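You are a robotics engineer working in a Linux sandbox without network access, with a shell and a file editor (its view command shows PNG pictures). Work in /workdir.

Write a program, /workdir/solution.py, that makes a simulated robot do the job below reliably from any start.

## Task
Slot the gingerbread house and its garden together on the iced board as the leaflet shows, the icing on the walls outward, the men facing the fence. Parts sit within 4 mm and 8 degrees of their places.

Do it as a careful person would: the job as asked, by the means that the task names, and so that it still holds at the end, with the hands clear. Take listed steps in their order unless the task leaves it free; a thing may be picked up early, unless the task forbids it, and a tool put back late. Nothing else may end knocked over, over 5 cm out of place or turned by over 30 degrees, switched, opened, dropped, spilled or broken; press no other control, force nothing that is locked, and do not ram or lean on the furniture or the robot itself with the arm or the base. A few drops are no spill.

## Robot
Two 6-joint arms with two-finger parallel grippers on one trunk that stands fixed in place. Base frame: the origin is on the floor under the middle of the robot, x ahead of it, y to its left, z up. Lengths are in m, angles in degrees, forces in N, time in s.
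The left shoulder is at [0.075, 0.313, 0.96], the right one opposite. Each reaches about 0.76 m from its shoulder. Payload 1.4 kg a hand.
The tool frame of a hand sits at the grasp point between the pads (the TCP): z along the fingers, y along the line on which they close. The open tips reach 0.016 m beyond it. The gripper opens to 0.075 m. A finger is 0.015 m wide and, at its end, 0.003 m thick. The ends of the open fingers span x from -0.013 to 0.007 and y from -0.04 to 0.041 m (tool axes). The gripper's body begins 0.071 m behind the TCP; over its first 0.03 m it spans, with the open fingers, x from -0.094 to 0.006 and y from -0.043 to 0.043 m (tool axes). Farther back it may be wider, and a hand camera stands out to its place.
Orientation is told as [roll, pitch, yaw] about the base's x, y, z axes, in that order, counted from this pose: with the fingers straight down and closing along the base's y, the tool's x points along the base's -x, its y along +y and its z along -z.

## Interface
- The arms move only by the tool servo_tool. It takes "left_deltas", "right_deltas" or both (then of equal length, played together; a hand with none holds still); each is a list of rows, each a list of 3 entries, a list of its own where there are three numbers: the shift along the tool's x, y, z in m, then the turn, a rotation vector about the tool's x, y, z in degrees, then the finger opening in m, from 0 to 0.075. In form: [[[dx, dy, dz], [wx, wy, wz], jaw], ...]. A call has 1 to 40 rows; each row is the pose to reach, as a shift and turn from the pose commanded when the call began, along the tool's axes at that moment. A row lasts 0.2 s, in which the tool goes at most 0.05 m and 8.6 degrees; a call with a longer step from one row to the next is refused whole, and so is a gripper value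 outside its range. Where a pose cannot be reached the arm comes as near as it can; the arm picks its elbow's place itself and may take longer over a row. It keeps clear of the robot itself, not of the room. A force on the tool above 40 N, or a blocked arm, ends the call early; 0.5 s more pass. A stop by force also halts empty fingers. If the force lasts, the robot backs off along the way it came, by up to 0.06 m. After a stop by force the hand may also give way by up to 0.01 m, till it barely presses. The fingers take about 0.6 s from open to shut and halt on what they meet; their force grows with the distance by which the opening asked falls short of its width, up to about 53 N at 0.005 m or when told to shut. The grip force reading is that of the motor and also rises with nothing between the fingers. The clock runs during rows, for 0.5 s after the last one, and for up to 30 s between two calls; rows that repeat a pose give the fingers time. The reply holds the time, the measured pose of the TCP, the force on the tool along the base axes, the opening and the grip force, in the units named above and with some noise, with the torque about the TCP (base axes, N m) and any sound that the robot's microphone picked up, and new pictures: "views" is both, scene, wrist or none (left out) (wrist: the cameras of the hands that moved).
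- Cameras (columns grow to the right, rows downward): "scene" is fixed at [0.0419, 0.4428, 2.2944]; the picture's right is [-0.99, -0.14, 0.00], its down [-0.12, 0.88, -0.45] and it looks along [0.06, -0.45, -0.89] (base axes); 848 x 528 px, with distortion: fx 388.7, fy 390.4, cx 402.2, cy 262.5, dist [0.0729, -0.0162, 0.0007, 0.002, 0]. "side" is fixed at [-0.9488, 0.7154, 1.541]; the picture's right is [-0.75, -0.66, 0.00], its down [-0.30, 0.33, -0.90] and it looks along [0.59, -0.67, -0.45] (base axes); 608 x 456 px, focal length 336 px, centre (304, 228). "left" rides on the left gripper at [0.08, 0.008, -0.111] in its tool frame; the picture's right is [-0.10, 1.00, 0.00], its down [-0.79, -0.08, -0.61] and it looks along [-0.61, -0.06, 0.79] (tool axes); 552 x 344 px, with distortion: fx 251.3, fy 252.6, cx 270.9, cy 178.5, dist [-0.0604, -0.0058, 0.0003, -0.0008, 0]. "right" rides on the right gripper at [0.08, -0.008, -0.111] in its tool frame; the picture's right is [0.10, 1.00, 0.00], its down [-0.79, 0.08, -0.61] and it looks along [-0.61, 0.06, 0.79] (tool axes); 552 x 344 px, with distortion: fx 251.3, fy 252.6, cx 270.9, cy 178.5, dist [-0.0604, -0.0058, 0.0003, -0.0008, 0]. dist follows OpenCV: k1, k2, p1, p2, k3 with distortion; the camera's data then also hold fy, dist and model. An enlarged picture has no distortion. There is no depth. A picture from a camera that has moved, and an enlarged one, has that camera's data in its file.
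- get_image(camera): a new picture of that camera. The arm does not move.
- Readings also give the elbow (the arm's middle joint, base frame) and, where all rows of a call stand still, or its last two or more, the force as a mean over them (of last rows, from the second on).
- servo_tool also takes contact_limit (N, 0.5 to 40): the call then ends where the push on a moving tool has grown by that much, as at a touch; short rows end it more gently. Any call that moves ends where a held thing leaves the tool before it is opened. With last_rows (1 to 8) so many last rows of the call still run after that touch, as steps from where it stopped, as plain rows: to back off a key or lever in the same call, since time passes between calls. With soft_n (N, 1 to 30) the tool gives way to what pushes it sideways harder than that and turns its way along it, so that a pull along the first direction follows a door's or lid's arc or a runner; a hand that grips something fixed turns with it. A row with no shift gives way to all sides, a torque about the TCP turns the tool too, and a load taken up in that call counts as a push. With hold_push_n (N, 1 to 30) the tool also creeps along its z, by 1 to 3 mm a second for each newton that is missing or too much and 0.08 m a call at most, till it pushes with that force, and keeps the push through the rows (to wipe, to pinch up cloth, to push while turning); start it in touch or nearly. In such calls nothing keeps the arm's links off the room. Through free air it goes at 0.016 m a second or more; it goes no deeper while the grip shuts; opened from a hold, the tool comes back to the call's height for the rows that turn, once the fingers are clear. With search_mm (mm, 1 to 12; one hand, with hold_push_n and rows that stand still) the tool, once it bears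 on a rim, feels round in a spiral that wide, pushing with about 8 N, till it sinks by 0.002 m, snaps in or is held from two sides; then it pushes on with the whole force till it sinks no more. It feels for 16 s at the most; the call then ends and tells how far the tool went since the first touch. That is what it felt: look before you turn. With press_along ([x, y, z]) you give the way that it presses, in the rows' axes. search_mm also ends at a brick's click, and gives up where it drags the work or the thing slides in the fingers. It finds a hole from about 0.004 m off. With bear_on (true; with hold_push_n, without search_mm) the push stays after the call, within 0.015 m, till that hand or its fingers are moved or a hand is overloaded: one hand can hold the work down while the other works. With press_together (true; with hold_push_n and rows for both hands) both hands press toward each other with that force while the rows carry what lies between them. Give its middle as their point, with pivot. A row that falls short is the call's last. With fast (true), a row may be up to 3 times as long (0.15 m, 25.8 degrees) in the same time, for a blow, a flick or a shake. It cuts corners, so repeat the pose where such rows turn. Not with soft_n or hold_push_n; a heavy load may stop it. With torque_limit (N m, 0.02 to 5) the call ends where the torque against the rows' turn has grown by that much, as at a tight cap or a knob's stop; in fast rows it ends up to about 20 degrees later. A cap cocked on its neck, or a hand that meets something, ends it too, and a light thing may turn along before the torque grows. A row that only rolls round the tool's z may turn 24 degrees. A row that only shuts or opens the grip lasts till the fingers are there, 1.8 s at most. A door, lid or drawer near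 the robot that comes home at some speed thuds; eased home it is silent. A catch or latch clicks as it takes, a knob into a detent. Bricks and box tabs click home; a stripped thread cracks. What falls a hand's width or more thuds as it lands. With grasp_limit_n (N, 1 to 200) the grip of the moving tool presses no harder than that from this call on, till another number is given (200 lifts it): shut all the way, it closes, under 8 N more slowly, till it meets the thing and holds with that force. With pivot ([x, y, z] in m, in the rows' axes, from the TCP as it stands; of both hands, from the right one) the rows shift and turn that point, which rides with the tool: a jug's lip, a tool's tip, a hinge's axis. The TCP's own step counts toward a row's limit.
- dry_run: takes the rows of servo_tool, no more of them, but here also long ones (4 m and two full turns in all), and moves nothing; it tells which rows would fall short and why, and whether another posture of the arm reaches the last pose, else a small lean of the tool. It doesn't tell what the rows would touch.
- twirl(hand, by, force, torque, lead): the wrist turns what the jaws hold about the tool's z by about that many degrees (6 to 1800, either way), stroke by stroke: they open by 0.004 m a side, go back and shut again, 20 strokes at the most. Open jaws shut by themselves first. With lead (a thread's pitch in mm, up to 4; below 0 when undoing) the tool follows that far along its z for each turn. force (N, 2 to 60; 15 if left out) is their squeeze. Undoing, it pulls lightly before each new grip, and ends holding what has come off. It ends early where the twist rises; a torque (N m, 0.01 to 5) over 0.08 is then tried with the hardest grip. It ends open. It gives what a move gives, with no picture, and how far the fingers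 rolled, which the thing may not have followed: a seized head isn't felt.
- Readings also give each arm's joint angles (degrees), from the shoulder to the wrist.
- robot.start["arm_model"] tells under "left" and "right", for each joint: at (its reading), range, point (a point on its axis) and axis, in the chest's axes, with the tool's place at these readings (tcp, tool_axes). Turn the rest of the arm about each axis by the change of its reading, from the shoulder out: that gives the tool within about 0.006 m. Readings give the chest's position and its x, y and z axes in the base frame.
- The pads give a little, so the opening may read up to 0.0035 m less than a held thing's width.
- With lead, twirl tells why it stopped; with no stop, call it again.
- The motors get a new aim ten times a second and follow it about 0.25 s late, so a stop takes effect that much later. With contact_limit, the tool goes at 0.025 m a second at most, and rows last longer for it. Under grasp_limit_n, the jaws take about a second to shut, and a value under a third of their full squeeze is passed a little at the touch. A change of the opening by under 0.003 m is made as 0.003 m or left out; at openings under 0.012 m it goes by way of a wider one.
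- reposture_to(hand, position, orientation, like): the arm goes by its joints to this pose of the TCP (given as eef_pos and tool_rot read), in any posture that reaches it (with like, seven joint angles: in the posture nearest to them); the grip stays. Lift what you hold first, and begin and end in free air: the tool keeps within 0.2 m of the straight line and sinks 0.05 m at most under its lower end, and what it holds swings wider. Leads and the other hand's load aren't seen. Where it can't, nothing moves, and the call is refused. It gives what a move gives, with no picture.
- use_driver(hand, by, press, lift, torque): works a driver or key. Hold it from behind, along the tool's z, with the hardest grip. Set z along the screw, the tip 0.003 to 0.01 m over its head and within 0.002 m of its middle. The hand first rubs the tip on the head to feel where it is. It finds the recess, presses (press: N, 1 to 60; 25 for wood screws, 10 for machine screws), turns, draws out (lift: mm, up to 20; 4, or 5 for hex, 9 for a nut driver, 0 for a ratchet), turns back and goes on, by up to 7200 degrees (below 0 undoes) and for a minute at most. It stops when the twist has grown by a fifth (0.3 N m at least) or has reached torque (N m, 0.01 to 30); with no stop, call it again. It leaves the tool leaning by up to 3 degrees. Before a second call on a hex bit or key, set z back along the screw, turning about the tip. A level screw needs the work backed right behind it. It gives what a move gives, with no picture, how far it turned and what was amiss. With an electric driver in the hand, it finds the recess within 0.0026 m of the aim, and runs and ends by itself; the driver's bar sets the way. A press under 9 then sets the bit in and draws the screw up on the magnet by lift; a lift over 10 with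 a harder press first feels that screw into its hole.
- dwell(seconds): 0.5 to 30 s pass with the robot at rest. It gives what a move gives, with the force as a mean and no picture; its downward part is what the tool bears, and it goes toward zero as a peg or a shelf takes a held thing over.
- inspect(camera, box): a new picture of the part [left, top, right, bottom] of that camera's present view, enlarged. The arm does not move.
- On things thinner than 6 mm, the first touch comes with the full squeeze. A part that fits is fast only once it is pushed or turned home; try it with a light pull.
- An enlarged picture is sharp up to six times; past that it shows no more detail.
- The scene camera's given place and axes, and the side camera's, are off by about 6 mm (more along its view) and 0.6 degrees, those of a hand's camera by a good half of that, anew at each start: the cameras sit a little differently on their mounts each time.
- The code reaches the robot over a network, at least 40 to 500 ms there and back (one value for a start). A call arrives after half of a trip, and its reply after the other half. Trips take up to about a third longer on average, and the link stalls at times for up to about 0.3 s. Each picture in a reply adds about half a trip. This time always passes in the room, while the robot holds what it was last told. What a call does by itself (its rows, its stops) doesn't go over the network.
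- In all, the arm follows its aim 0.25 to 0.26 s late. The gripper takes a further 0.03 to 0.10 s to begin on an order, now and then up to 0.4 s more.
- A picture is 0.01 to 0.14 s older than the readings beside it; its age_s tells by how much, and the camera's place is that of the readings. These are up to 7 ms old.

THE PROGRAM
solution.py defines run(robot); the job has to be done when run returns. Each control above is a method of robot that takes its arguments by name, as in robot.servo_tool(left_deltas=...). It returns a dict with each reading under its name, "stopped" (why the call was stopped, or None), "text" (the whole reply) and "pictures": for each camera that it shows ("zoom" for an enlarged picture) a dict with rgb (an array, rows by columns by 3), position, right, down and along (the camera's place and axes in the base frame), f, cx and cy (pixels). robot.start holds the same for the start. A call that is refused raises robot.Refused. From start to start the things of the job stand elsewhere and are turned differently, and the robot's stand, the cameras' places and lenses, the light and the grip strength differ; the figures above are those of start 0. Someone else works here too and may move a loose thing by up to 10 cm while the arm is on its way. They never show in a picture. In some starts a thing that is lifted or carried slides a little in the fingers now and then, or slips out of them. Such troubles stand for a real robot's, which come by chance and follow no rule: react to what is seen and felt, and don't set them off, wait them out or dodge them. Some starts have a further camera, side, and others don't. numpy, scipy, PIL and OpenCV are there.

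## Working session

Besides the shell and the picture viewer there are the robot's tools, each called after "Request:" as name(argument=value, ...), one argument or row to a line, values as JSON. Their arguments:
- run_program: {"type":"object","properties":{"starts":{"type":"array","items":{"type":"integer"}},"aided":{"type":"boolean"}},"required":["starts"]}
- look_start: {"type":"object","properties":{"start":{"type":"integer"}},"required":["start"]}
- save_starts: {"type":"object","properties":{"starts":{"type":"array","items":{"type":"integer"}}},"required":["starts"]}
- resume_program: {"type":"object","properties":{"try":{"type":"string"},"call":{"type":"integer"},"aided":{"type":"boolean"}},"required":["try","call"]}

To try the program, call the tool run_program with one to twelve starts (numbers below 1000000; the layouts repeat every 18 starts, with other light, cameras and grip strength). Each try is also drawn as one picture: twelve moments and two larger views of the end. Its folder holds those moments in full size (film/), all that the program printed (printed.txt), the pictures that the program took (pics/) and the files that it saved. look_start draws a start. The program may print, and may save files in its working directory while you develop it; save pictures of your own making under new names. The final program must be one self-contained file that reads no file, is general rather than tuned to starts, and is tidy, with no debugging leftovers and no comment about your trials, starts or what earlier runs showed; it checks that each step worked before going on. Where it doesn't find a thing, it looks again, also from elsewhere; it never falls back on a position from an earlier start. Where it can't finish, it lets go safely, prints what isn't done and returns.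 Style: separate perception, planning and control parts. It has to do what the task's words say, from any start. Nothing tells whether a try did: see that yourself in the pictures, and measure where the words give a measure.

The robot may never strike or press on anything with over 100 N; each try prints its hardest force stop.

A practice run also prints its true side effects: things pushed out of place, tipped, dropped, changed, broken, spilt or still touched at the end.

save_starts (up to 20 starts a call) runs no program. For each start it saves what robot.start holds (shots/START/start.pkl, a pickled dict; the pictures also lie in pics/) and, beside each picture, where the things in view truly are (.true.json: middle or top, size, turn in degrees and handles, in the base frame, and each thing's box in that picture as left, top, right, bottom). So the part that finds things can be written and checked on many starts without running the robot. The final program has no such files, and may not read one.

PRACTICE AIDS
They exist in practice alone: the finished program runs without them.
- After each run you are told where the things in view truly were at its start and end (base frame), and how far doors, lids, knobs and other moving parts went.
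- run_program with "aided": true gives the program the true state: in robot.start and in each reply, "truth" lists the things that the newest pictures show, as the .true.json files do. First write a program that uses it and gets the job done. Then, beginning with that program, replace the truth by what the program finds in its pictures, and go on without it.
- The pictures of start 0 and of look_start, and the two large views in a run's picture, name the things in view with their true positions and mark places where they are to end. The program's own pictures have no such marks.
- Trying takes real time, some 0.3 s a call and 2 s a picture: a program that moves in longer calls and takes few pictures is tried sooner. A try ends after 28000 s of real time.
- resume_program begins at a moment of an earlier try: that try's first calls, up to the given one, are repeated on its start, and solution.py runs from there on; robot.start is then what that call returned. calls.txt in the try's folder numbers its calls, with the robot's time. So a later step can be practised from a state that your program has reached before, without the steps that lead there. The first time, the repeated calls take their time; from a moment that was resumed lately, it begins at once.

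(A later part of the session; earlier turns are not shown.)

Request:
run_program(
  starts=[722,724,726,727,728,731,732,733,734,735,736,737],
)

```text
start 722: the program ran to its end; ended at 1378 s after 805 calls; force stops 0; side effects: none; picture: runs/044_start722/film.png
truly, at the start (base frame, m): iced cake board middle [0.404, 0.038, 0.752], turned -85.0 degrees; door gable middle [0.464, 0.375, 0.807], turned -90.0 degrees; window gable middle [0.444, -0.312, 0.807], turned -80.0 degrees; gingerbread wall middle [0.404, 0.375, 0.781], turned -90.0 degrees; gingerbread wall middle [0.385, -0.323, 0.781], turned -80.0 degrees; gingerbread door middle [0.349, 0.305, 0.774], turned -90.0 degrees; short tree biscuit middle [0.464, 0.26, 0.779], turned -90.0 degrees; tall tree biscuit middle [0.424, -0.199, 0.788], turned -80.0 degrees; gingerbread man middle [0.404, 0.26, 0.784], turned -90.0 degrees; gingerbread man middle [0.365, -0.209, 0.784], turned -80.0 degrees; gingerbread fence middle [0.349, 0.39, 0.768], turned -90.0 degrees; gingerbread fence middle [0.333, -0.347, 0.768], turned -80.0 degrees; short peppermint stick middle [0.349, 0.24, 0.775], turned -90.0 degrees; short peppermint stick middle [0.307, -0.199, 0.775], turned -80.0 degrees; gingerbread roof middle [0.268, 0.428, 0.769], turned 101.0 degrees; gingerbread roof middle [0.222, -0.345, 0.769], turned 11.0 degrees
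truly, at the end (base frame, m): iced cake board middle [0.367, -0.002, 0.752], turned -73.0 degrees; door gable middle [0.371, 0.0, 0.814], turned -73.0 degrees; window gable middle [0.44, 0.021, 0.814], turned 107.0 degrees; gingerbread wall middle [0.393, 0.048, 0.8], turned -163.0 degrees; gingerbread wall middle [0.417, -0.028, 0.8], turned 18.0 degrees; gingerbread door middle [0.357, -0.024, 0.781], turned -163.0 degrees; short tree biscuit middle [0.369, 0.112, 0.786], turned -73.0 degrees; tall tree biscuit middle [0.37, 0.111, 0.807], turned 17.0 degrees; gingerbread man middle [0.304, 0.052, 0.791], turned -73.0 degrees; gingerbread man middle [0.418, -0.099, 0.791], turned -73.0 degrees; gingerbread fence middle [0.256, 0.057, 0.775], turned -73.0 degrees; gingerbread fence middle [0.307, -0.112, 0.775], turned -73.0 degrees; short peppermint stick middle [0.273, -0.002, 0.782], turned -132.0 degrees; short peppermint stick middle [0.29, -0.055, 0.782], turned -58.0 degrees; gingerbread roof middle [0.392, 0.052, 0.857], turned 107.0 degrees; gingerbread roof middle [0.419, -0.03, 0.857], turned -73.0 degrees
ridge stick: the fingers have met something
left post: it does not go in
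right post: it does not go in
right post: it does not go in
All parts are in their places.

start 724: the program ran to its end; ended at 1549 s after 877 calls; force stops 0; side effects: none; picture: runs/044_start724/film.png
truly, at the start (base frame, m): iced cake board middle [0.428, 0.06, 0.752], turned 180.0 degrees; door gable middle [0.514, 0.375, 0.807], turned -90.0 degrees; window gable middle [0.474, -0.327, 0.807], turned -92.0 degrees; gingerbread wall middle [0.454, 0.375, 0.781], turned -90.0 degrees; gingerbread wall middle [0.414, -0.324, 0.781], turned -92.0 degrees; gingerbread door middle [0.399, 0.305, 0.774], turned -90.0 degrees; short tree biscuit middle [0.514, 0.26, 0.779], turned -90.0 degrees; tall tree biscuit middle [0.479, -0.212, 0.788], turned -92.0 degrees; gingerbread man middle [0.454, 0.26, 0.784], turned -90.0 degrees; gingerbread man middle [0.42, -0.209, 0.784], turned -92.0 degrees; gingerbread fence middle [0.399, 0.39, 0.768], turned -90.0 degrees; gingerbread fence middle [0.359, -0.337, 0.768], turned -92.0 degrees; short peppermint stick middle [0.399, 0.24, 0.775], turned -90.0 degrees; short peppermint stick middle [0.365, -0.187, 0.775], turned -92.0 degrees; gingerbread roof middle [0.315, 0.446, 0.769], turned 33.0 degrees; gingerbread roof middle [0.27, -0.34, 0.769], turned 34.0 degrees
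truly, at the end (base frame, m): iced cake board middle [0.363, 0.018, 0.752], turned -75.0 degrees; door gable middle [0.366, 0.02, 0.814], turned -75.0 degrees; window gable middle [0.436, 0.038, 0.814], turned 105.0 degrees; gingerbread wall middle [0.391, 0.068, 0.8], turned -165.0 degrees; gingerbread wall middle [0.412, -0.01, 0.8], turned 15.0 degrees; gingerbread door middle [0.352, -0.004, 0.781], turned 15.0 degrees; short tree biscuit middle [0.369, 0.132, 0.786], turned -75.0 degrees; tall tree biscuit middle [0.37, 0.131, 0.807], turned -166.0 degrees; gingerbread man middle [0.302, 0.075, 0.791], turned -75.0 degrees; gingerbread man middle [0.409, -0.081, 0.791], turned -76.0 degrees; gingerbread fence middle [0.254, 0.081, 0.775], turned -75.0 degrees; gingerbread fence middle [0.298, -0.09, 0.775], turned -75.0 degrees; short peppermint stick middle [0.269, 0.023, 0.782], turned -135.0 degrees; short peppermint stick middle [0.283, -0.031, 0.782], turned -60.0 degrees; gingerbread roof middle [0.391, 0.071, 0.857], turned 105.0 degrees; gingerbread roof middle [0.412, -0.013, 0.857], turned -75.0 degrees
door gable: it does not go all the way in
All parts are in their places.

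start 726: the program ran to its end; ended at 1620 s after 1021 calls; force stops 0; side effects: none; picture: runs/044_start726/film.png
truly, at the start (base frame, m): iced cake board middle [0.484, -0.084, 0.752], turned 12.0 degrees; door gable middle [0.614, 0.275, 0.807], turned -90.0 degrees; window gable middle [0.595, -0.415, 0.807], turned -91.0 degrees; gingerbread wall middle [0.554, 0.275, 0.781], turned -90.0 degrees; gingerbread wall middle [0.535, -0.414, 0.781], turned -91.0 degrees; gingerbread door middle [0.499, 0.205, 0.774], turned -90.0 degrees; short tree biscuit middle [0.614, 0.16, 0.779], turned -90.0 degrees; tall tree biscuit middle [0.597, -0.3, 0.788], turned -91.0 degrees; gingerbread man middle [0.554, 0.16, 0.784], turned -90.0 degrees; gingerbread man middle [0.537, -0.299, 0.784], turned -91.0 degrees; gingerbread fence middle [0.499, 0.29, 0.768], turned -90.0 degrees; gingerbread fence middle [0.48, -0.428, 0.768], turned -91.0 degrees; short peppermint stick middle [0.499, 0.14, 0.775], turned -90.0 degrees; short peppermint stick middle [0.482, -0.278, 0.775], turned -91.0 degrees; gingerbread roof middle [0.416, 0.36, 0.767], turned 5.0 degrees; gingerbread roof middle [0.363, -0.47, 0.769], turned 148.0 degrees
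truly, at the end (base frame, m): iced cake board middle [0.38, -0.046, 0.752], turned -68.0 degrees; door gable middle [0.384, -0.044, 0.814], turned -68.0 degrees; window gable middle [0.45, -0.016, 0.814], turned 112.0 degrees; gingerbread wall middle [0.403, 0.007, 0.8], turned -158.0 degrees; gingerbread wall middle [0.433, -0.067, 0.8], turned 22.0 degrees; gingerbread door middle [0.372, -0.07, 0.781], turned -158.0 degrees; short tree biscuit middle [0.371, 0.068, 0.786], turned -68.0 degrees; tall tree biscuit middle [0.371, 0.067, 0.807], turned 22.0 degrees; gingerbread man middle [0.311, 0.002, 0.791], turned -68.0 degrees; gingerbread man middle [0.44, -0.138, 0.791], turned -68.0 degrees; gingerbread fence middle [0.263, 0.001, 0.775], turned -67.0 degrees; gingerbread fence middle [0.33, -0.162, 0.775], turned -68.0 degrees; short peppermint stick middle [0.286, -0.054, 0.782], turned -127.0 degrees; short peppermint stick middle [0.307, -0.106, 0.782], turned -53.0 degrees; gingerbread roof middle [0.402, 0.01, 0.857], turned 112.0 degrees; gingerbread roof middle [0.433, -0.07, 0.857], turned -68.0 degrees
door gable: it does not go all the way in
door gable: it does not go all the way in
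door gable: it does not go all the way in
All parts are in their places.

start 727: the program ran to its end; ended at 1565 s after 931 calls; force stops 0; side effects: none; picture: runs/044_start727/film.png
truly, at the start (base frame, m): iced cake board middle [0.456, -0.011, 0.752], turned -89.0 degrees; door gable middle [0.514, 0.325, 0.807], turned -90.0 degrees; window gable middle [0.486, -0.367, 0.807], turned -85.0 degrees; gingerbread wall middle [0.454, 0.325, 0.781], turned -90.0 degrees; gingerbread wall middle [0.426, -0.372, 0.781], turned -85.0 degrees; gingerbread door middle [0.399, 0.255, 0.774], turned -90.0 degrees; short tree biscuit middle [0.514, 0.21, 0.779], turned -90.0 degrees; tall tree biscuit middle [0.477, -0.253, 0.788], turned -85.0 degrees; gingerbread man middle [0.454, 0.21, 0.784], turned -90.0 degrees; gingerbread man middle [0.417, -0.258, 0.784], turned -85.0 degrees; gingerbread fence middle [0.399, 0.34, 0.768], turned -90.0 degrees; gingerbread fence middle [0.373, -0.392, 0.768], turned -85.0 degrees; short peppermint stick middle [0.399, 0.19, 0.775], turned -90.0 degrees; short peppermint stick middle [0.36, -0.242, 0.775], turned -85.0 degrees; gingerbread roof middle [0.324, 0.325, 0.769], turned -90.0 degrees; gingerbread roof middle [0.254, -0.424, 0.769], turned 150.0 degrees
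truly, at the end (base frame, m): iced cake board middle [0.37, -0.033, 0.752], turned -74.0 degrees; door gable middle [0.374, -0.031, 0.814], turned -74.0 degrees; window gable middle [0.443, -0.012, 0.814], turned 106.0 degrees; gingerbread wall middle [0.398, 0.017, 0.8], turned -164.0 degrees; gingerbread wall middle [0.42, -0.06, 0.8], turned 16.0 degrees; gingerbread door middle [0.359, -0.055, 0.781], turned -164.0 degrees; short tree biscuit middle [0.373, 0.08, 0.786], turned -73.0 degrees; tall tree biscuit middle [0.374, 0.08, 0.807], turned 16.0 degrees; gingerbread man middle [0.306, 0.021, 0.791], turned -73.0 degrees; gingerbread man middle [0.419, -0.131, 0.791], turned -73.0 degrees; gingerbread fence middle [0.258, 0.026, 0.775], turned -73.0 degrees; gingerbread fence middle [0.308, -0.142, 0.775], turned -73.0 degrees; short peppermint stick middle [0.275, -0.031, 0.782], turned -133.0 degrees; short peppermint stick middle [0.291, -0.085, 0.782], turned -59.0 degrees; gingerbread roof middle [0.397, 0.02, 0.857], turned 106.0 degrees; gingerbread roof middle [0.421, -0.063, 0.857], turned -74.0 degrees
ridge stick: the right arm stopped (stopped in row 6 (right hand): the held thing left the tool; the commanded pose is now the measured one)
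ridge stick: it is not where it was
window gable: the right arm stopped (stopped in row 8 (right hand): the held thing left the tool; the commanded pose is now the measured one)
left roof: the left arm stopped (stopped in row 8 (left hand): the held thing left the tool; the commanded pose is now the measured one)
left roof: it does not go all the way in
All parts are in their places.

start 728: the program ran to its end; ended at 2095 s after 1240 calls; force stops 0; side effects: none; picture: runs/044_start728/film.png
truly, at the start (base frame, m): iced cake board middle [0.541, 0.041, 0.752], turned -86.0 degrees; door gable middle [0.614, 0.375, 0.807], turned -90.0 degrees; window gable middle [0.58, -0.326, 0.807], turned -94.0 degrees; gingerbread wall middle [0.554, 0.375, 0.781], turned -90.0 degrees; gingerbread wall middle [0.52, -0.323, 0.781], turned -94.0 degrees; gingerbread door middle [0.499, 0.305, 0.774], turned -90.0 degrees; short tree biscuit middle [0.614, 0.26, 0.779], turned -90.0 degrees; tall tree biscuit middle [0.587, -0.212, 0.788], turned -94.0 degrees; gingerbread man middle [0.554, 0.26, 0.784], turned -90.0 degrees; gingerbread man middle [0.528, -0.208, 0.784], turned -94.0 degrees; gingerbread fence middle [0.499, 0.39, 0.768], turned -90.0 degrees; gingerbread fence middle [0.464, -0.334, 0.768], turned -94.0 degrees; short peppermint stick middle [0.499, 0.24, 0.775], turned -90.0 degrees; short peppermint stick middle [0.474, -0.184, 0.775], turned -94.0 degrees; gingerbread roof middle [0.418, 0.415, 0.769], turned 162.0 degrees; gingerbread roof middle [0.397, -0.305, 0.769], turned 171.0 degrees
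truly, at the end (base frame, m): iced cake board middle [0.359, 0.026, 0.752], turned -74.0 degrees; door gable middle [0.365, 0.027, 0.815], turned -74.0 degrees; window gable middle [0.433, 0.047, 0.814], turned 106.0 degrees; gingerbread wall middle [0.389, 0.076, 0.8], turned -164.0 degrees; gingerbread wall middle [0.411, -0.001, 0.8], turned 16.0 degrees; gingerbread door middle [0.349, 0.003, 0.781], turned 15.0 degrees; short tree biscuit middle [0.364, 0.139, 0.786], turned -74.0 degrees; tall tree biscuit middle [0.364, 0.138, 0.807], turned -164.0 degrees; gingerbread man middle [0.297, 0.08, 0.791], turned -74.0 degrees; gingerbread man middle [0.408, -0.073, 0.791], turned -74.0 degrees; gingerbread fence middle [0.25, 0.086, 0.775], turned -74.0 degrees; gingerbread fence middle [0.297, -0.084, 0.775], turned -74.0 degrees; short peppermint stick middle [0.265, 0.028, 0.782], turned -133.0 degrees; short peppermint stick middle [0.281, -0.026, 0.782], turned -59.0 degrees; gingerbread roof middle [0.387, 0.078, 0.857], turned 106.0 degrees; gingerbread roof middle [0.412, -0.004, 0.857], turned -74.0 degrees
right roof: it is not down in its place
right roof: it is not down in its place
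All parts are in their places.

start 731: the program ran to its end; ended at 1599 s after 887 calls; force stops 0; side effects: none; picture: runs/044_start731/film.png
truly, at the start (base frame, m): iced cake board middle [0.463, -0.032, 0.752], turned -179.0 degrees; door gable middle [0.564, 0.325, 0.807], turned -90.0 degrees; window gable middle [0.563, -0.355, 0.807], turned -91.0 degrees; gingerbread wall middle [0.504, 0.325, 0.781], turned -90.0 degrees; gingerbread wall middle [0.503, -0.354, 0.781], turned -91.0 degrees; gingerbread door middle [0.449, 0.255, 0.774], turned -90.0 degrees; short tree biscuit middle [0.564, 0.21, 0.779], turned -90.0 degrees; tall tree biscuit middle [0.564, -0.24, 0.788], turned -91.0 degrees; gingerbread man middle [0.504, 0.21, 0.784], turned -90.0 degrees; gingerbread man middle [0.504, -0.239, 0.784], turned -91.0 degrees; gingerbread fence middle [0.449, 0.34, 0.768], turned -90.0 degrees; gingerbread fence middle [0.447, -0.368, 0.768], turned -91.0 degrees; short peppermint stick middle [0.449, 0.19, 0.775], turned -90.0 degrees; short peppermint stick middle [0.449, -0.219, 0.775], turned -91.0 degrees; gingerbread roof middle [0.374, 0.325, 0.769], turned -90.0 degrees; gingerbread roof middle [0.326, -0.336, 0.769], turned 9.0 degrees
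truly, at the end (base frame, m): iced cake board middle [0.374, -0.017, 0.752], turned -72.0 degrees; door gable middle [0.378, -0.016, 0.814], turned -72.0 degrees; window gable middle [0.446, 0.006, 0.814], turned 108.0 degrees; gingerbread wall middle [0.401, 0.034, 0.8], turned -162.0 degrees; gingerbread wall middle [0.426, -0.043, 0.8], turned 18.0 degrees; gingerbread door middle [0.364, -0.04, 0.781], turned -162.0 degrees; short tree biscuit middle [0.374, 0.096, 0.786], turned -73.0 degrees; tall tree biscuit middle [0.375, 0.095, 0.807], turned 17.0 degrees; gingerbread man middle [0.31, 0.035, 0.791], turned -72.0 degrees; gingerbread man middle [0.425, -0.114, 0.791], turned -72.0 degrees; gingerbread fence middle [0.261, 0.038, 0.775], turned -72.0 degrees; gingerbread fence middle [0.315, -0.128, 0.775], turned -72.0 degrees; short peppermint stick middle [0.28, -0.018, 0.782], turned -131.0 degrees; short peppermint stick middle [0.297, -0.071, 0.782], turned -58.0 degrees; gingerbread roof middle [0.398, 0.036, 0.857], turned 108.0 degrees; gingerbread roof middle [0.426, -0.046, 0.857], turned -72.0 degrees
left fence: the left arm stopped (stopped in row 8 (left hand): the held thing left the tool; the commanded pose is now the measured one)
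left fence: it is not where it was
left rack: the fingers have met something
All parts are in their places.

start 732: the program ran to its end; ended at 1693 s after 792 calls; force stops 0; side effects: none; picture: runs/044_start732/film.png
truly, at the start (base frame, m): iced cake board middle [0.328, -0.015, 0.752], turned -178.0 degrees; door gable middle [0.464, 0.325, 0.807], turned -90.0 degrees; window gable middle [0.442, -0.391, 0.807], turned -104.0 degrees; gingerbread wall middle [0.404, 0.325, 0.781], turned -90.0 degrees; gingerbread wall middle [0.384, -0.377, 0.781], turned -104.0 degrees; gingerbread door middle [0.349, 0.255, 0.774], turned -90.0 degrees; short tree biscuit middle [0.464, 0.21, 0.779], turned -90.0 degrees; tall tree biscuit middle [0.47, -0.28, 0.788], turned -104.0 degrees; gingerbread man middle [0.404, 0.21, 0.784], turned -90.0 degrees; gingerbread man middle [0.412, -0.265, 0.784], turned -104.0 degrees; gingerbread fence middle [0.349, 0.34, 0.768], turned -90.0 degrees; gingerbread fence middle [0.327, -0.378, 0.768], turned -104.0 degrees; short peppermint stick middle [0.349, 0.19, 0.775], turned -90.0 degrees; short peppermint stick middle [0.363, -0.232, 0.775], turned -104.0 degrees; gingerbread roof middle [0.27, 0.382, 0.769], turned -162.0 degrees; gingerbread roof middle [0.225, -0.408, 0.769], turned 172.0 degrees
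truly, at the end (base frame, m): iced cake board middle [0.377, -0.021, 0.752], turned -71.0 degrees; door gable middle [0.381, -0.019, 0.814], turned -71.0 degrees; window gable middle [0.448, 0.004, 0.814], turned 109.0 degrees; gingerbread wall middle [0.403, 0.032, 0.8], turned -161.0 degrees; gingerbread wall middle [0.428, -0.046, 0.8], turned 19.0 degrees; gingerbread door middle [0.366, -0.044, 0.781], turned -161.0 degrees; short tree biscuit middle [0.373, 0.091, 0.786], turned -71.0 degrees; tall tree biscuit middle [0.373, 0.09, 0.807], turned -161.0 degrees; gingerbread man middle [0.311, 0.029, 0.791], turned -71.0 degrees; gingerbread man middle [0.432, -0.117, 0.791], turned -71.0 degrees; gingerbread fence middle [0.262, 0.031, 0.775], turned -71.0 degrees; gingerbread fence middle [0.321, -0.133, 0.775], turned -71.0 degrees; short peppermint stick middle [0.282, -0.025, 0.782], turned -131.0 degrees; short peppermint stick middle [0.301, -0.078, 0.782], turned -55.0 degrees; gingerbread roof middle [0.399, 0.033, 0.857], turned 109.0 degrees; gingerbread roof middle [0.429, -0.048, 0.857], turned -70.0 degrees
door gable: it does not go all the way in
right post: it does not go in
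All parts are in their places.

start 733: the program ran to its end; ended at 1662 s after 881 calls; force stops 0; side effects: none; picture: runs/044_start733/film.png
truly, at the start (base frame, m): iced cake board middle [0.493, -0.126, 0.752], turned -16.0 degrees; door gable middle [0.614, 0.225, 0.807], turned -90.0 degrees; window gable middle [0.619, -0.468, 0.807], turned -90.0 degrees; gingerbread wall middle [0.554, 0.225, 0.781], turned -90.0 degrees; gingerbread wall middle [0.559, -0.468, 0.781], turned -90.0 degrees; gingerbread door middle [0.499, 0.155, 0.774], turned -90.0 degrees; short tree biscuit middle [0.614, 0.11, 0.779], turned -90.0 degrees; tall tree biscuit middle [0.619, -0.353, 0.788], turned -90.0 degrees; gingerbread man middle [0.554, 0.11, 0.784], turned -90.0 degrees; gingerbread man middle [0.559, -0.353, 0.784], turned -90.0 degrees; gingerbread fence middle [0.499, 0.24, 0.768], turned -90.0 degrees; gingerbread fence middle [0.504, -0.483, 0.768], turned -90.0 degrees; short peppermint stick middle [0.499, 0.09, 0.775], turned -90.0 degrees; short peppermint stick middle [0.504, -0.333, 0.775], turned -90.0 degrees; gingerbread roof middle [0.424, 0.225, 0.769], turned -90.0 degrees; gingerbread roof middle [0.411, -0.519, 0.769], turned 76.0 degrees
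truly, at the end (base frame, m): iced cake board middle [0.358, -0.092, 0.752], turned -69.0 degrees; door gable middle [0.362, -0.09, 0.814], turned -70.0 degrees; window gable middle [0.43, -0.066, 0.814], turned 111.0 degrees; gingerbread wall middle [0.382, -0.039, 0.8], turned -160.0 degrees; gingerbread wall middle [0.411, -0.115, 0.8], turned 21.0 degrees; gingerbread door middle [0.349, -0.115, 0.781], turned -159.0 degrees; short tree biscuit middle [0.353, 0.021, 0.786], turned -70.0 degrees; tall tree biscuit middle [0.352, 0.02, 0.807], turned 20.0 degrees; gingerbread man middle [0.292, -0.042, 0.791], turned -69.0 degrees; gingerbread man middle [0.415, -0.186, 0.791], turned -69.0 degrees; gingerbread fence middle [0.243, -0.041, 0.775], turned -70.0 degrees; gingerbread fence middle [0.305, -0.207, 0.775], turned -70.0 degrees; short peppermint stick middle [0.264, -0.098, 0.782], turned -114.0 degrees; short peppermint stick middle [0.284, -0.15, 0.782], turned -55.0 degrees; gingerbread roof middle [0.381, -0.038, 0.857], turned 110.0 degrees; gingerbread roof middle [0.411, -0.118, 0.857], turned -70.0 degrees
door gable: it does not go all the way in
window gable: the fingers have met something
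left post: it does not go in
All parts are in their places.

start 734: the program ran to its end; ended at 1329 s after 781 calls; force stops 0; side effects: none; picture: runs/044_start734/film.png
truly, at the start (base frame, m): iced cake board middle [0.376, -0.021, 0.752], turned -82.0 degrees; door gable middle [0.464, 0.325, 0.807], turned -90.0 degrees; window gable middle [0.464, -0.365, 0.807], turned -90.0 degrees; gingerbread wall middle [0.404, 0.325, 0.781], turned -90.0 degrees; gingerbread wall middle [0.404, -0.365, 0.781], turned -90.0 degrees; gingerbread door middle [0.349, 0.255, 0.774], turned -90.0 degrees; short tree biscuit middle [0.464, 0.21, 0.779], turned -90.0 degrees; tall tree biscuit middle [0.464, -0.25, 0.788], turned -90.0 degrees; gingerbread man middle [0.404, 0.21, 0.784], turned -90.0 degrees; gingerbread man middle [0.404, -0.25, 0.784], turned -90.0 degrees; gingerbread fence middle [0.349, 0.34, 0.768], turned -90.0 degrees; gingerbread fence middle [0.349, -0.38, 0.768], turned -90.0 degrees; short peppermint stick middle [0.349, 0.19, 0.775], turned -90.0 degrees; short peppermint stick middle [0.349, -0.23, 0.775], turned -90.0 degrees; gingerbread roof middle [0.274, 0.325, 0.769], turned -90.0 degrees; gingerbread roof middle [0.245, -0.411, 0.769], turned 136.0 degrees
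truly, at the end (base frame, m): iced cake board middle [0.369, -0.025, 0.752], turned -75.0 degrees; door gable middle [0.373, -0.024, 0.814], turned -76.0 degrees; window gable middle [0.443, -0.006, 0.814], turned 104.0 degrees; gingerbread wall middle [0.399, 0.024, 0.8], turned -166.0 degrees; gingerbread wall middle [0.419, -0.054, 0.8], turned 14.0 degrees; gingerbread door middle [0.358, -0.048, 0.781], turned -165.0 degrees; short tree biscuit middle [0.376, 0.088, 0.786], turned -76.0 degrees; tall tree biscuit middle [0.377, 0.087, 0.807], turned 14.0 degrees; gingerbread man middle [0.309, 0.031, 0.791], turned -75.0 degrees; gingerbread man middle [0.415, -0.126, 0.791], turned -75.0 degrees; gingerbread fence middle [0.26, 0.038, 0.775], turned -75.0 degrees; gingerbread fence middle [0.304, -0.134, 0.775], turned -76.0 degrees; short peppermint stick middle [0.275, -0.021, 0.782], turned -120.0 degrees; short peppermint stick middle [0.29, -0.076, 0.782], turned -46.0 degrees; gingerbread roof middle [0.397, 0.026, 0.857], turned 104.0 degrees; gingerbread roof middle [0.419, -0.057, 0.857], turned -76.0 degrees
right post: it does not go in
right post: the right arm stopped (it fell short)
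right post: the right arm stopped (it fell short)
All parts are in their places.

start 735: the program ran to its end; ended at 1645 s after 866 calls; force stops 0; side effects: none; picture: runs/044_start735/film.png
truly, at the start (base frame, m): iced cake board middle [0.343, 0.038, 0.752], turned -14.0 degrees; door gable middle [0.464, 0.375, 0.807], turned -90.0 degrees; window gable middle [0.455, -0.319, 0.807], turned -91.0 degrees; gingerbread wall middle [0.404, 0.375, 0.781], turned -90.0 degrees; gingerbread wall middle [0.395, -0.318, 0.781], turned -91.0 degrees; gingerbread door middle [0.349, 0.305, 0.774], turned -90.0 degrees; short tree biscuit middle [0.464, 0.26, 0.779], turned -90.0 degrees; tall tree biscuit middle [0.457, -0.204, 0.788], turned -91.0 degrees; gingerbread man middle [0.404, 0.26, 0.784], turned -90.0 degrees; gingerbread man middle [0.397, -0.203, 0.784], turned -91.0 degrees; gingerbread fence middle [0.349, 0.39, 0.768], turned -90.0 degrees; gingerbread fence middle [0.34, -0.332, 0.768], turned -91.0 degrees; short peppermint stick middle [0.349, 0.24, 0.775], turned -90.0 degrees; short peppermint stick middle [0.342, -0.182, 0.775], turned -91.0 degrees; gingerbread roof middle [0.274, 0.375, 0.769], turned -90.0 degrees; gingerbread roof middle [0.252, -0.359, 0.769], turned -90.0 degrees
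truly, at the end (base frame, m): iced cake board middle [0.368, 0.032, 0.752], turned -69.0 degrees; door gable middle [0.373, 0.034, 0.814], turned -69.0 degrees; window gable middle [0.439, 0.06, 0.814], turned 111.0 degrees; gingerbread wall middle [0.391, 0.085, 0.8], turned -159.0 degrees; gingerbread wall middle [0.42, 0.009, 0.8], turned 21.0 degrees; gingerbread door middle [0.359, 0.009, 0.781], turned -158.0 degrees; short tree biscuit middle [0.362, 0.145, 0.786], turned -69.0 degrees; tall tree biscuit middle [0.362, 0.145, 0.807], turned -159.0 degrees; gingerbread man middle [0.301, 0.081, 0.791], turned -68.0 degrees; gingerbread man middle [0.426, -0.06, 0.791], turned -68.0 degrees; gingerbread fence middle [0.253, 0.081, 0.775], turned -69.0 degrees; gingerbread fence middle [0.317, -0.082, 0.775], turned -69.0 degrees; short peppermint stick middle [0.274, 0.025, 0.782], turned -128.0 degrees; short peppermint stick middle [0.295, -0.027, 0.782], turned -67.0 degrees; gingerbread roof middle [0.39, 0.087, 0.857], turned 112.0 degrees; gingerbread roof middle [0.423, 0.007, 0.857], turned -68.0 degrees
board: the fingers have met something
All parts are in their places.

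start 736: the program ran to its end; ended at 1315 s after 797 calls; force stops 0; side effects: none; picture: runs/044_start736/film.png
truly, at the start (base frame, m): iced cake board middle [0.443, 0.089, 0.752], turned -87.0 degrees; door gable middle [0.514, 0.425, 0.807], turned -90.0 degrees; window gable middle [0.513, -0.262, 0.807], turned -89.0 degrees; gingerbread wall middle [0.454, 0.425, 0.781], turned -90.0 degrees; gingerbread wall middle [0.453, -0.263, 0.781], turned -89.0 degrees; gingerbread door middle [0.399, 0.355, 0.774], turned -90.0 degrees; short tree biscuit middle [0.514, 0.31, 0.779], turned -90.0 degrees; tall tree biscuit middle [0.511, -0.147, 0.788], turned -89.0 degrees; gingerbread man middle [0.454, 0.31, 0.784], turned -90.0 degrees; gingerbread man middle [0.451, -0.148, 0.784], turned -89.0 degrees; gingerbread fence middle [0.399, 0.44, 0.768], turned -90.0 degrees; gingerbread fence middle [0.398, -0.279, 0.768], turned -89.0 degrees; short peppermint stick middle [0.399, 0.29, 0.775], turned -90.0 degrees; short peppermint stick middle [0.396, -0.129, 0.775], turned -89.0 degrees; gingerbread roof middle [0.324, 0.425, 0.769], turned -90.0 degrees; gingerbread roof middle [0.273, -0.244, 0.769], turned 101.0 degrees
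truly, at the end (base frame, m): iced cake board middle [0.371, 0.041, 0.752], turned -72.0 degrees; door gable middle [0.375, 0.041, 0.814], turned -72.0 degrees; window gable middle [0.443, 0.064, 0.815], turned 108.0 degrees; gingerbread wall middle [0.397, 0.091, 0.8], turned -162.0 degrees; gingerbread wall middle [0.422, 0.014, 0.8], turned 18.0 degrees; gingerbread door middle [0.361, 0.018, 0.781], turned -161.0 degrees; short tree biscuit middle [0.372, 0.154, 0.786], turned -72.0 degrees; tall tree biscuit middle [0.373, 0.154, 0.807], turned -163.0 degrees; gingerbread man middle [0.307, 0.093, 0.791], turned -72.0 degrees; gingerbread man middle [0.423, -0.056, 0.791], turned -72.0 degrees; gingerbread fence middle [0.258, 0.096, 0.775], turned -72.0 degrees; gingerbread fence middle [0.312, -0.07, 0.775], turned -72.0 degrees; short peppermint stick middle [0.277, 0.039, 0.782], turned -151.0 degrees; short peppermint stick middle [0.294, -0.014, 0.782], turned -56.0 degrees; gingerbread roof middle [0.396, 0.094, 0.857], turned 109.0 degrees; gingerbread roof middle [0.423, 0.012, 0.857], turned -71.0 degrees
right post: it does not go in
All parts are in their places.

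start 737: the program ran to its end; ended at 1465 s after 898 calls; force stops 0; side effects: none; picture: runs/044_start737/film.png
truly, at the start (base frame, m): iced cake board middle [0.503, -0.016, 0.752], turned -90.0 degrees; door gable middle [0.564, 0.325, 0.807], turned -90.0 degrees; window gable middle [0.574, -0.35, 0.807], turned -87.0 degrees; gingerbread wall middle [0.504, 0.325, 0.781], turned -90.0 degrees; gingerbread wall middle [0.514, -0.353, 0.781], turned -87.0 degrees; gingerbread door middle [0.449, 0.255, 0.774], turned -90.0 degrees; short tree biscuit middle [0.564, 0.21, 0.779], turned -90.0 degrees; tall tree biscuit middle [0.567, -0.235, 0.788], turned -87.0 degrees; gingerbread man middle [0.504, 0.21, 0.784], turned -90.0 degrees; gingerbread man middle [0.507, -0.239, 0.784], turned -87.0 degrees; gingerbread fence middle [0.449, 0.34, 0.768], turned -90.0 degrees; gingerbread fence middle [0.46, -0.372, 0.768], turned -87.0 degrees; short peppermint stick middle [0.449, 0.19, 0.775], turned -90.0 degrees; short peppermint stick middle [0.451, -0.222, 0.775], turned -87.0 degrees; gingerbread roof middle [0.367, 0.317, 0.769], turned 105.0 degrees; gingerbread roof middle [0.375, -0.393, 0.769], turned 65.0 degrees
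truly, at the end (base frame, m): iced cake board middle [0.356, -0.021, 0.752], turned -73.0 degrees; door gable middle [0.361, -0.021, 0.814], turned -74.0 degrees; window gable middle [0.43, 0.0, 0.814], turned 106.0 degrees; gingerbread wall middle [0.384, 0.029, 0.8], turned -164.0 degrees; gingerbread wall middle [0.407, -0.05, 0.8], turned 16.0 degrees; gingerbread door middle [0.346, -0.044, 0.781], turned -163.0 degrees; short tree biscuit middle [0.359, 0.092, 0.786], turned -74.0 degrees; tall tree biscuit middle [0.36, 0.091, 0.807], turned 17.0 degrees; gingerbread man middle [0.293, 0.032, 0.791], turned -73.0 degrees; gingerbread man middle [0.407, -0.119, 0.791], turned -75.0 degrees; gingerbread fence middle [0.245, 0.037, 0.775], turned -73.0 degrees; gingerbread fence middle [0.296, -0.131, 0.775], turned -73.0 degrees; short peppermint stick middle [0.262, -0.02, 0.782], turned -133.0 degrees; short peppermint stick middle [0.278, -0.074, 0.782], turned -59.0 degrees; gingerbread roof middle [0.383, 0.031, 0.857], turned 107.0 degrees; gingerbread roof middle [0.407, -0.052, 0.857], turned -74.0 degrees
All parts are in their places.
```

```bash
cd /workdir && cat exp/chk.py && cat <<'E' | python exp/chk.py
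722: 367 -2 -73 371 0 440 21 393 48 417 -28 357 -24 369 112 370 111 304 52 418 -99 256 57 307 -112 273 -2 290 -55 392 52 419 -30
724: 363 18 -75 366 20 436 38 391 68 412 -10 352 -4 369 132 370 131 302 75 409 -81 254 81 298 -90 269 23 283 -31 391 71 412 -13
726: 380 -46 -68 384 -44 450 -16 403 7 433 -67 372 -70 371 68 371 67 311 2 440 -138 263 1 330 -162 286 -54 307 -106 402 10 433 -70
727: 370 -33 -74 374 -31 443 -12 398 17 420 -60 359 -55 373 80 374 80 306 21 419 -131 258 26 308 -142 275 -31 291 -85 397 20 421 -63
728: 359 26 -74 365 27 433 47 389 76 411 -1 349 3 364 139 364 138 297 80 408 -73 250 86 297 -84 265 28 281 -26 387 78 412 -4
731: 374 -17 -72 378 -16 446 6 401 34 426 -43 364 -40 374 96 375 95 310 35 425 -114 261 38 315 -128 280 -18 297 -71 398 36 426 -46
732: 377 -21 -71 381 -19 448 4 403 32 428 -46 366 -44 373 91 373 90 311 29 432 -117 262 31 321 -133 282 -25 301 -78 399 33 429 -48
733: 358 -92 -69 362 -90 430 -66 382 -39 411 -115 349 -115 353 21 352 20 292 -42 415 -186 243 -41 305 -207 264 -98 284 -150 381 -38 411 -118
734: 369 -25 -75 373 -24 443 -6 399 24 419 -54 358 -48 376 88 377 87 309 31 415 -126 260 38 304 -134 275 -21 290 -76 397 26 419 -57
735: 368 32 -69 373 34 439 60 391 85 420 9 359 9 362 145 362 145 301 81 426 -60 253 81 317 -82 274 25 295 -27 390 87 423 7
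736: 371 41 -72 375 41 443 64 397 91 422 14 361 18 372 154 373 154 307 93 423 -56 258 96 312 -70 277 39 294 -14 396 94 423 12
737: 356 -21 -73 361 -21 430 0 384 29 407 -50 346 -44 359 92 360 91 293 32 407 -119 245 37 296 -131 262 -20 278 -74 383 31 407 -52
E
ls runs/044_start722/film
```

```text
"stdin lines: name: bx by yaw | x y pairs (mm) in truth order; prints errors in the board frame after refining the board's pose"
import sys,numpy as np
N='dg wg lw rw door st tt lm rm lf rf lp rp lr rr'.split()
G=np.array([(0,4),(0,76),(-40,40),(40,40),(19,-17),(-108,35),(-108,35),(-70,-45),(108,20),(-88,-90),(88,-90),(-28,-90),(28,-90),(-42.6,40),(42.6,40)],float)
for l in sys.stdin:
    if ':' not in l: continue
    n,v=l.split(':'); v=np.array(v.replace('|',' ').split(),float); b=v[:2]; P=v[3:].reshape(-1,2)
    def err(a): c,s=np.cos(a),np.sin(a); return (P-b)@np.array([[c,-s],[s,c]])-G
    a=min(np.radians(v[2]+np.linspace(-.5,.5,21)),key=lambda a:np.minimum((err(a)**2).sum(1),4).sum()); E=err(a); d=np.hypot(*E.T)
    print(n,'max %.1f'%d.max(),' '.join('%s(%.1f,%.1f)'%(k,*e) for k,e,x in zip(N,E,d) if x>1.9))
722 max 1.7 
724 max 1.7 
726 max 1.9 
727 max 1.4 
728 max 2.9 dg(0.7,2.0) lw(0.1,2.5) rw(0.1,2.7) rr(0.7,2.8)
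731 max 1.7 
732 max 2.7 lw(-1.3,2.2) tt(2.0,-1.7)
733 max 1.6 
734 max 1.8 
735 max 2.2 rr(0.7,2.1)
736 max 1.8 
737 max 2.5 rw(2.4,0.6) tt(1.8,0.9)
00_0s.png
01_59s.png
02_118s.png
03_185s.png
04_255s.png
05_358s.png
06_443s.png
07_614s.png
08_854s.png
09_1056s.png
10_1238s.png
11_1378s.png
```

View /workdir/runs/044_start727/film.png

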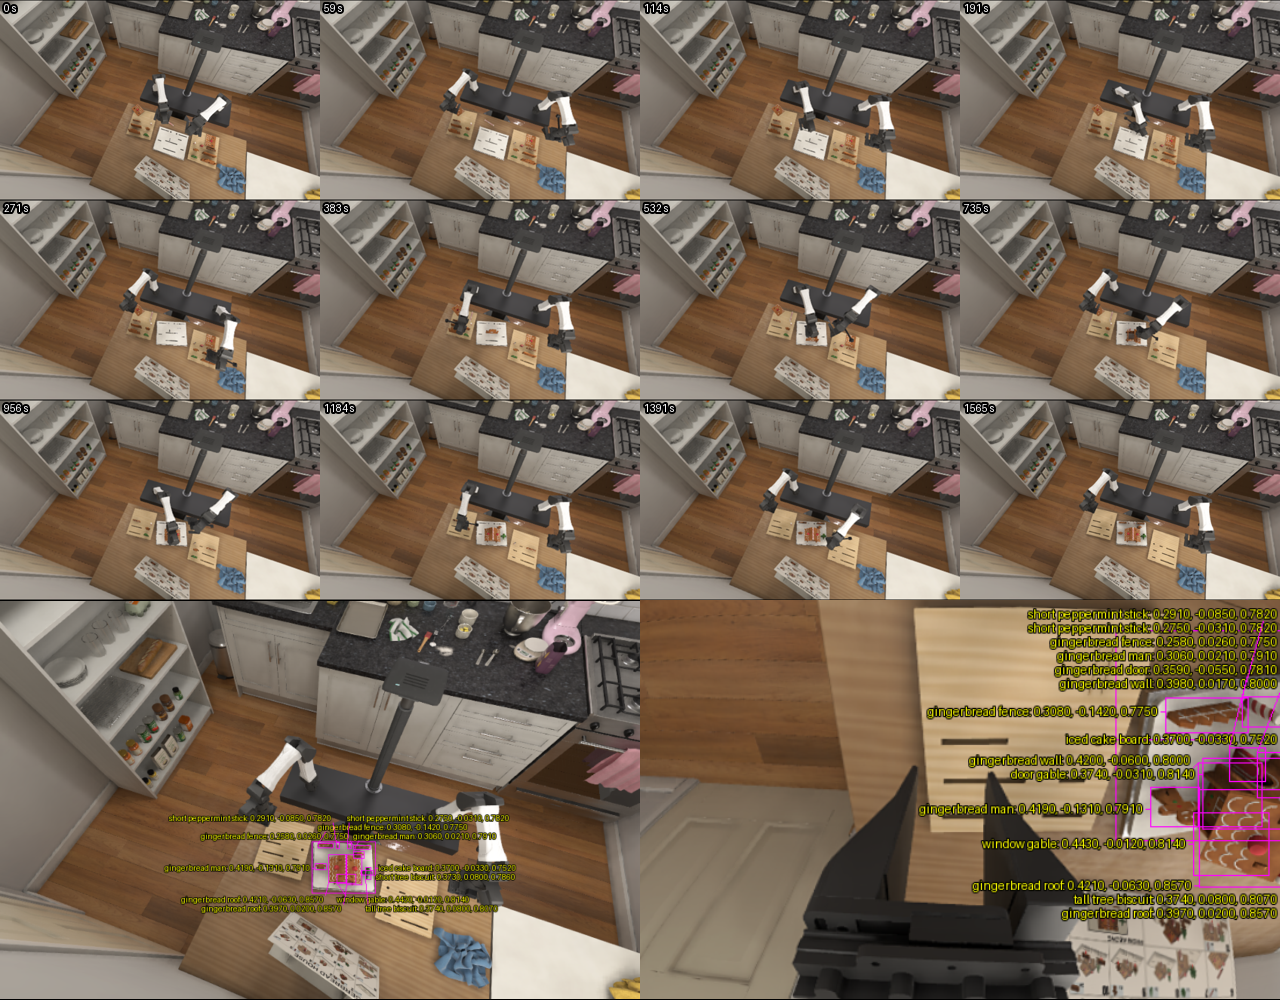

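```bash
cd /workdir && cat pic.py; for s in 722 724 726 727 728 731 732 733 734 735 736 737; do echo $s $(ls runs/044_start$s/pics | grep png | wc -l) $(ls runs/044_start$s/pics | grep png | tail -4); done; ls runs/044_start722; ls runs/044_start722/pics | tail -5; cat $(ls runs/044_start722/pics/*.json | tail -1)
```

```text
import sys,glob,cv2,numpy as np
run=sorted(glob.glob('/workdir/runs/%s*'%sys.argv[1]))[0]; fs=[]
for n in sys.argv[2:]:
    a,b=(n.split('-')*2)[:2] if '-' not in n else n.split('-')
    fs+=[f for f in sorted(glob.glob(run+'/pics/*.png'),key=lambda f:int(f.split('/')[-1].split('_')[0])) if int(a)<=int(f.split('/')[-1].split('_')[0])<=int(b)]
cols=1 if len(fs)==1 else 2 if len(fs)<=4 else 3 if len(fs)<=9 else 4; w={1:1104,2:800,3:552,4:420}[cols]
ims=[cv2.resize(cv2.imread(f),(w,int(w*.623)),interpolation=cv2.INTER_AREA) for f in fs]
for i,f in zip(ims,fs): cv2.putText(i,f.split('/')[-1][:-4],(4,16),0,.5,(0,255,255),1)
while len(ims)%cols: ims.append(ims[0]*0)
cv2.imwrite('/workdir/v/a.png',np.vstack([np.hstack(ims[r:r+cols]) for r in range(0,len(ims),cols)]))
722 214 854_right.png 855_zoom.png 858_right.png 859_zoom.png
724 234 929_left.png 930_zoom.png 933_right.png 934_zoom.png
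726 255 977_right.png 978_zoom.png 981_right.png 999_right.png
727 241 983_left.png 984_zoom.png 987_right.png 988_zoom.png
728 330 989_zoom.png 992_right.png 993_zoom.png 995_right.png
731 215 907_left.png 925_left.png 928_right.png 948_right.png
732 217 850_right.png 852_zoom.png 854_right.png 855_zoom.png
733 215 892_left.png 915_left.png 918_right.png 940_right.png
734 200 833_right.png 834_zoom.png 836_right.png 837_zoom.png
735 220 924_zoom.png 925_zoom.png 927_right.png 928_zoom.png
736 201 849_right.png 850_zoom.png 853_left.png 854_zoom.png
737 214 914_left.png 934_left.png 937_right.png 955_right.png
calls.txt
film
film.png
pics
printed.txt
solution.py
855_zoom.png
858_right.json
858_right.png
859_zoom.json
859_zoom.png
{"position": [0.2302, -0.184, 0.9304], "right": [-0.8304, 0.5495, 0.0917], "down": [0.2965, 0.2968, 0.9077], "along": [0.4717, 0.781, -0.4094], "f": 697.1, "cx": 682.3, "cy": 339.7, "age_s": 0.112}
```

```bash
cd /workdir && grep -n "ridge" src/b_kit.py | head; cat > exp/ends.py <<'E'
import glob,json,cv2,numpy as np,sys
B={722:(367,-2,-73),724:(363,18,-75),726:(380,-46,-68),727:(370,-33,-74),728:(359,26,-74),731:(374,-17,-72),732:(377,-21,-71),733:(358,-92,-69),734:(369,-25,-75),735:(368,32,-69),736:(371,41,-72),737:(356,-21,-73)}
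num=lambda f:int(f.split('/')[-1].split('_')[0])
ims=[]
for s in map(int,sys.argv[1:]):
    fs=[f for f in sorted(glob.glob('runs/044_start%d/pics/*.png'%s),key=num) if 'zoom' in f][-4:]
    for f in fs:
        i=cv2.imread(f); i=cv2.resize(i,(480,300),interpolation=cv2.INTER_AREA)
        cv2.putText(i,'%d %d'%(s,num(f)),(4,16),0,.5,(0,255,255),1); ims.append(i)
cv2.imwrite('v/a.png',np.vstack([np.hstack(ims[r:r+4]) for r in range(0,len(ims),4)]))
E
python exp/ends.py 722 724 726 727
```

```text
65:# A roof's frame: origin in the middle of its underside, x toward the eave, y along the ridge.
79:# The room that the fingers leave to the rails of the ridge stick's cradle, on the right rack.
184:    it has tipped in its slot, and upright: how far it may be left leaning. ridge: the axis along which it shifts when
190:                 leans=(6, 12), upright=6, ridge=None,
192:        self.shape, self.pinch, self.slants, self.pegged, self.ridge = shape, pinch, slants, pegged, ridge
212:        if self.ridge is not None:
213:            return [pose(*self.ridge * shift * MM) for shift in (-4.5, 4.5, -9, 9, -13.5, 13.5)]
259:        loose = np.eye(3)[1] if self.kind.ridge is None else self.kind.ridge
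286:             leans=(), ridge=y_axis, stances=((0, 0), (22, 0), (-22, 0), (0, 22), (0, -22))),
290:             play=((3, 1, 1), (0, 1, 1)), leans=(), ridge=x_axis, stances=((0, 0), (0, 16))),
```

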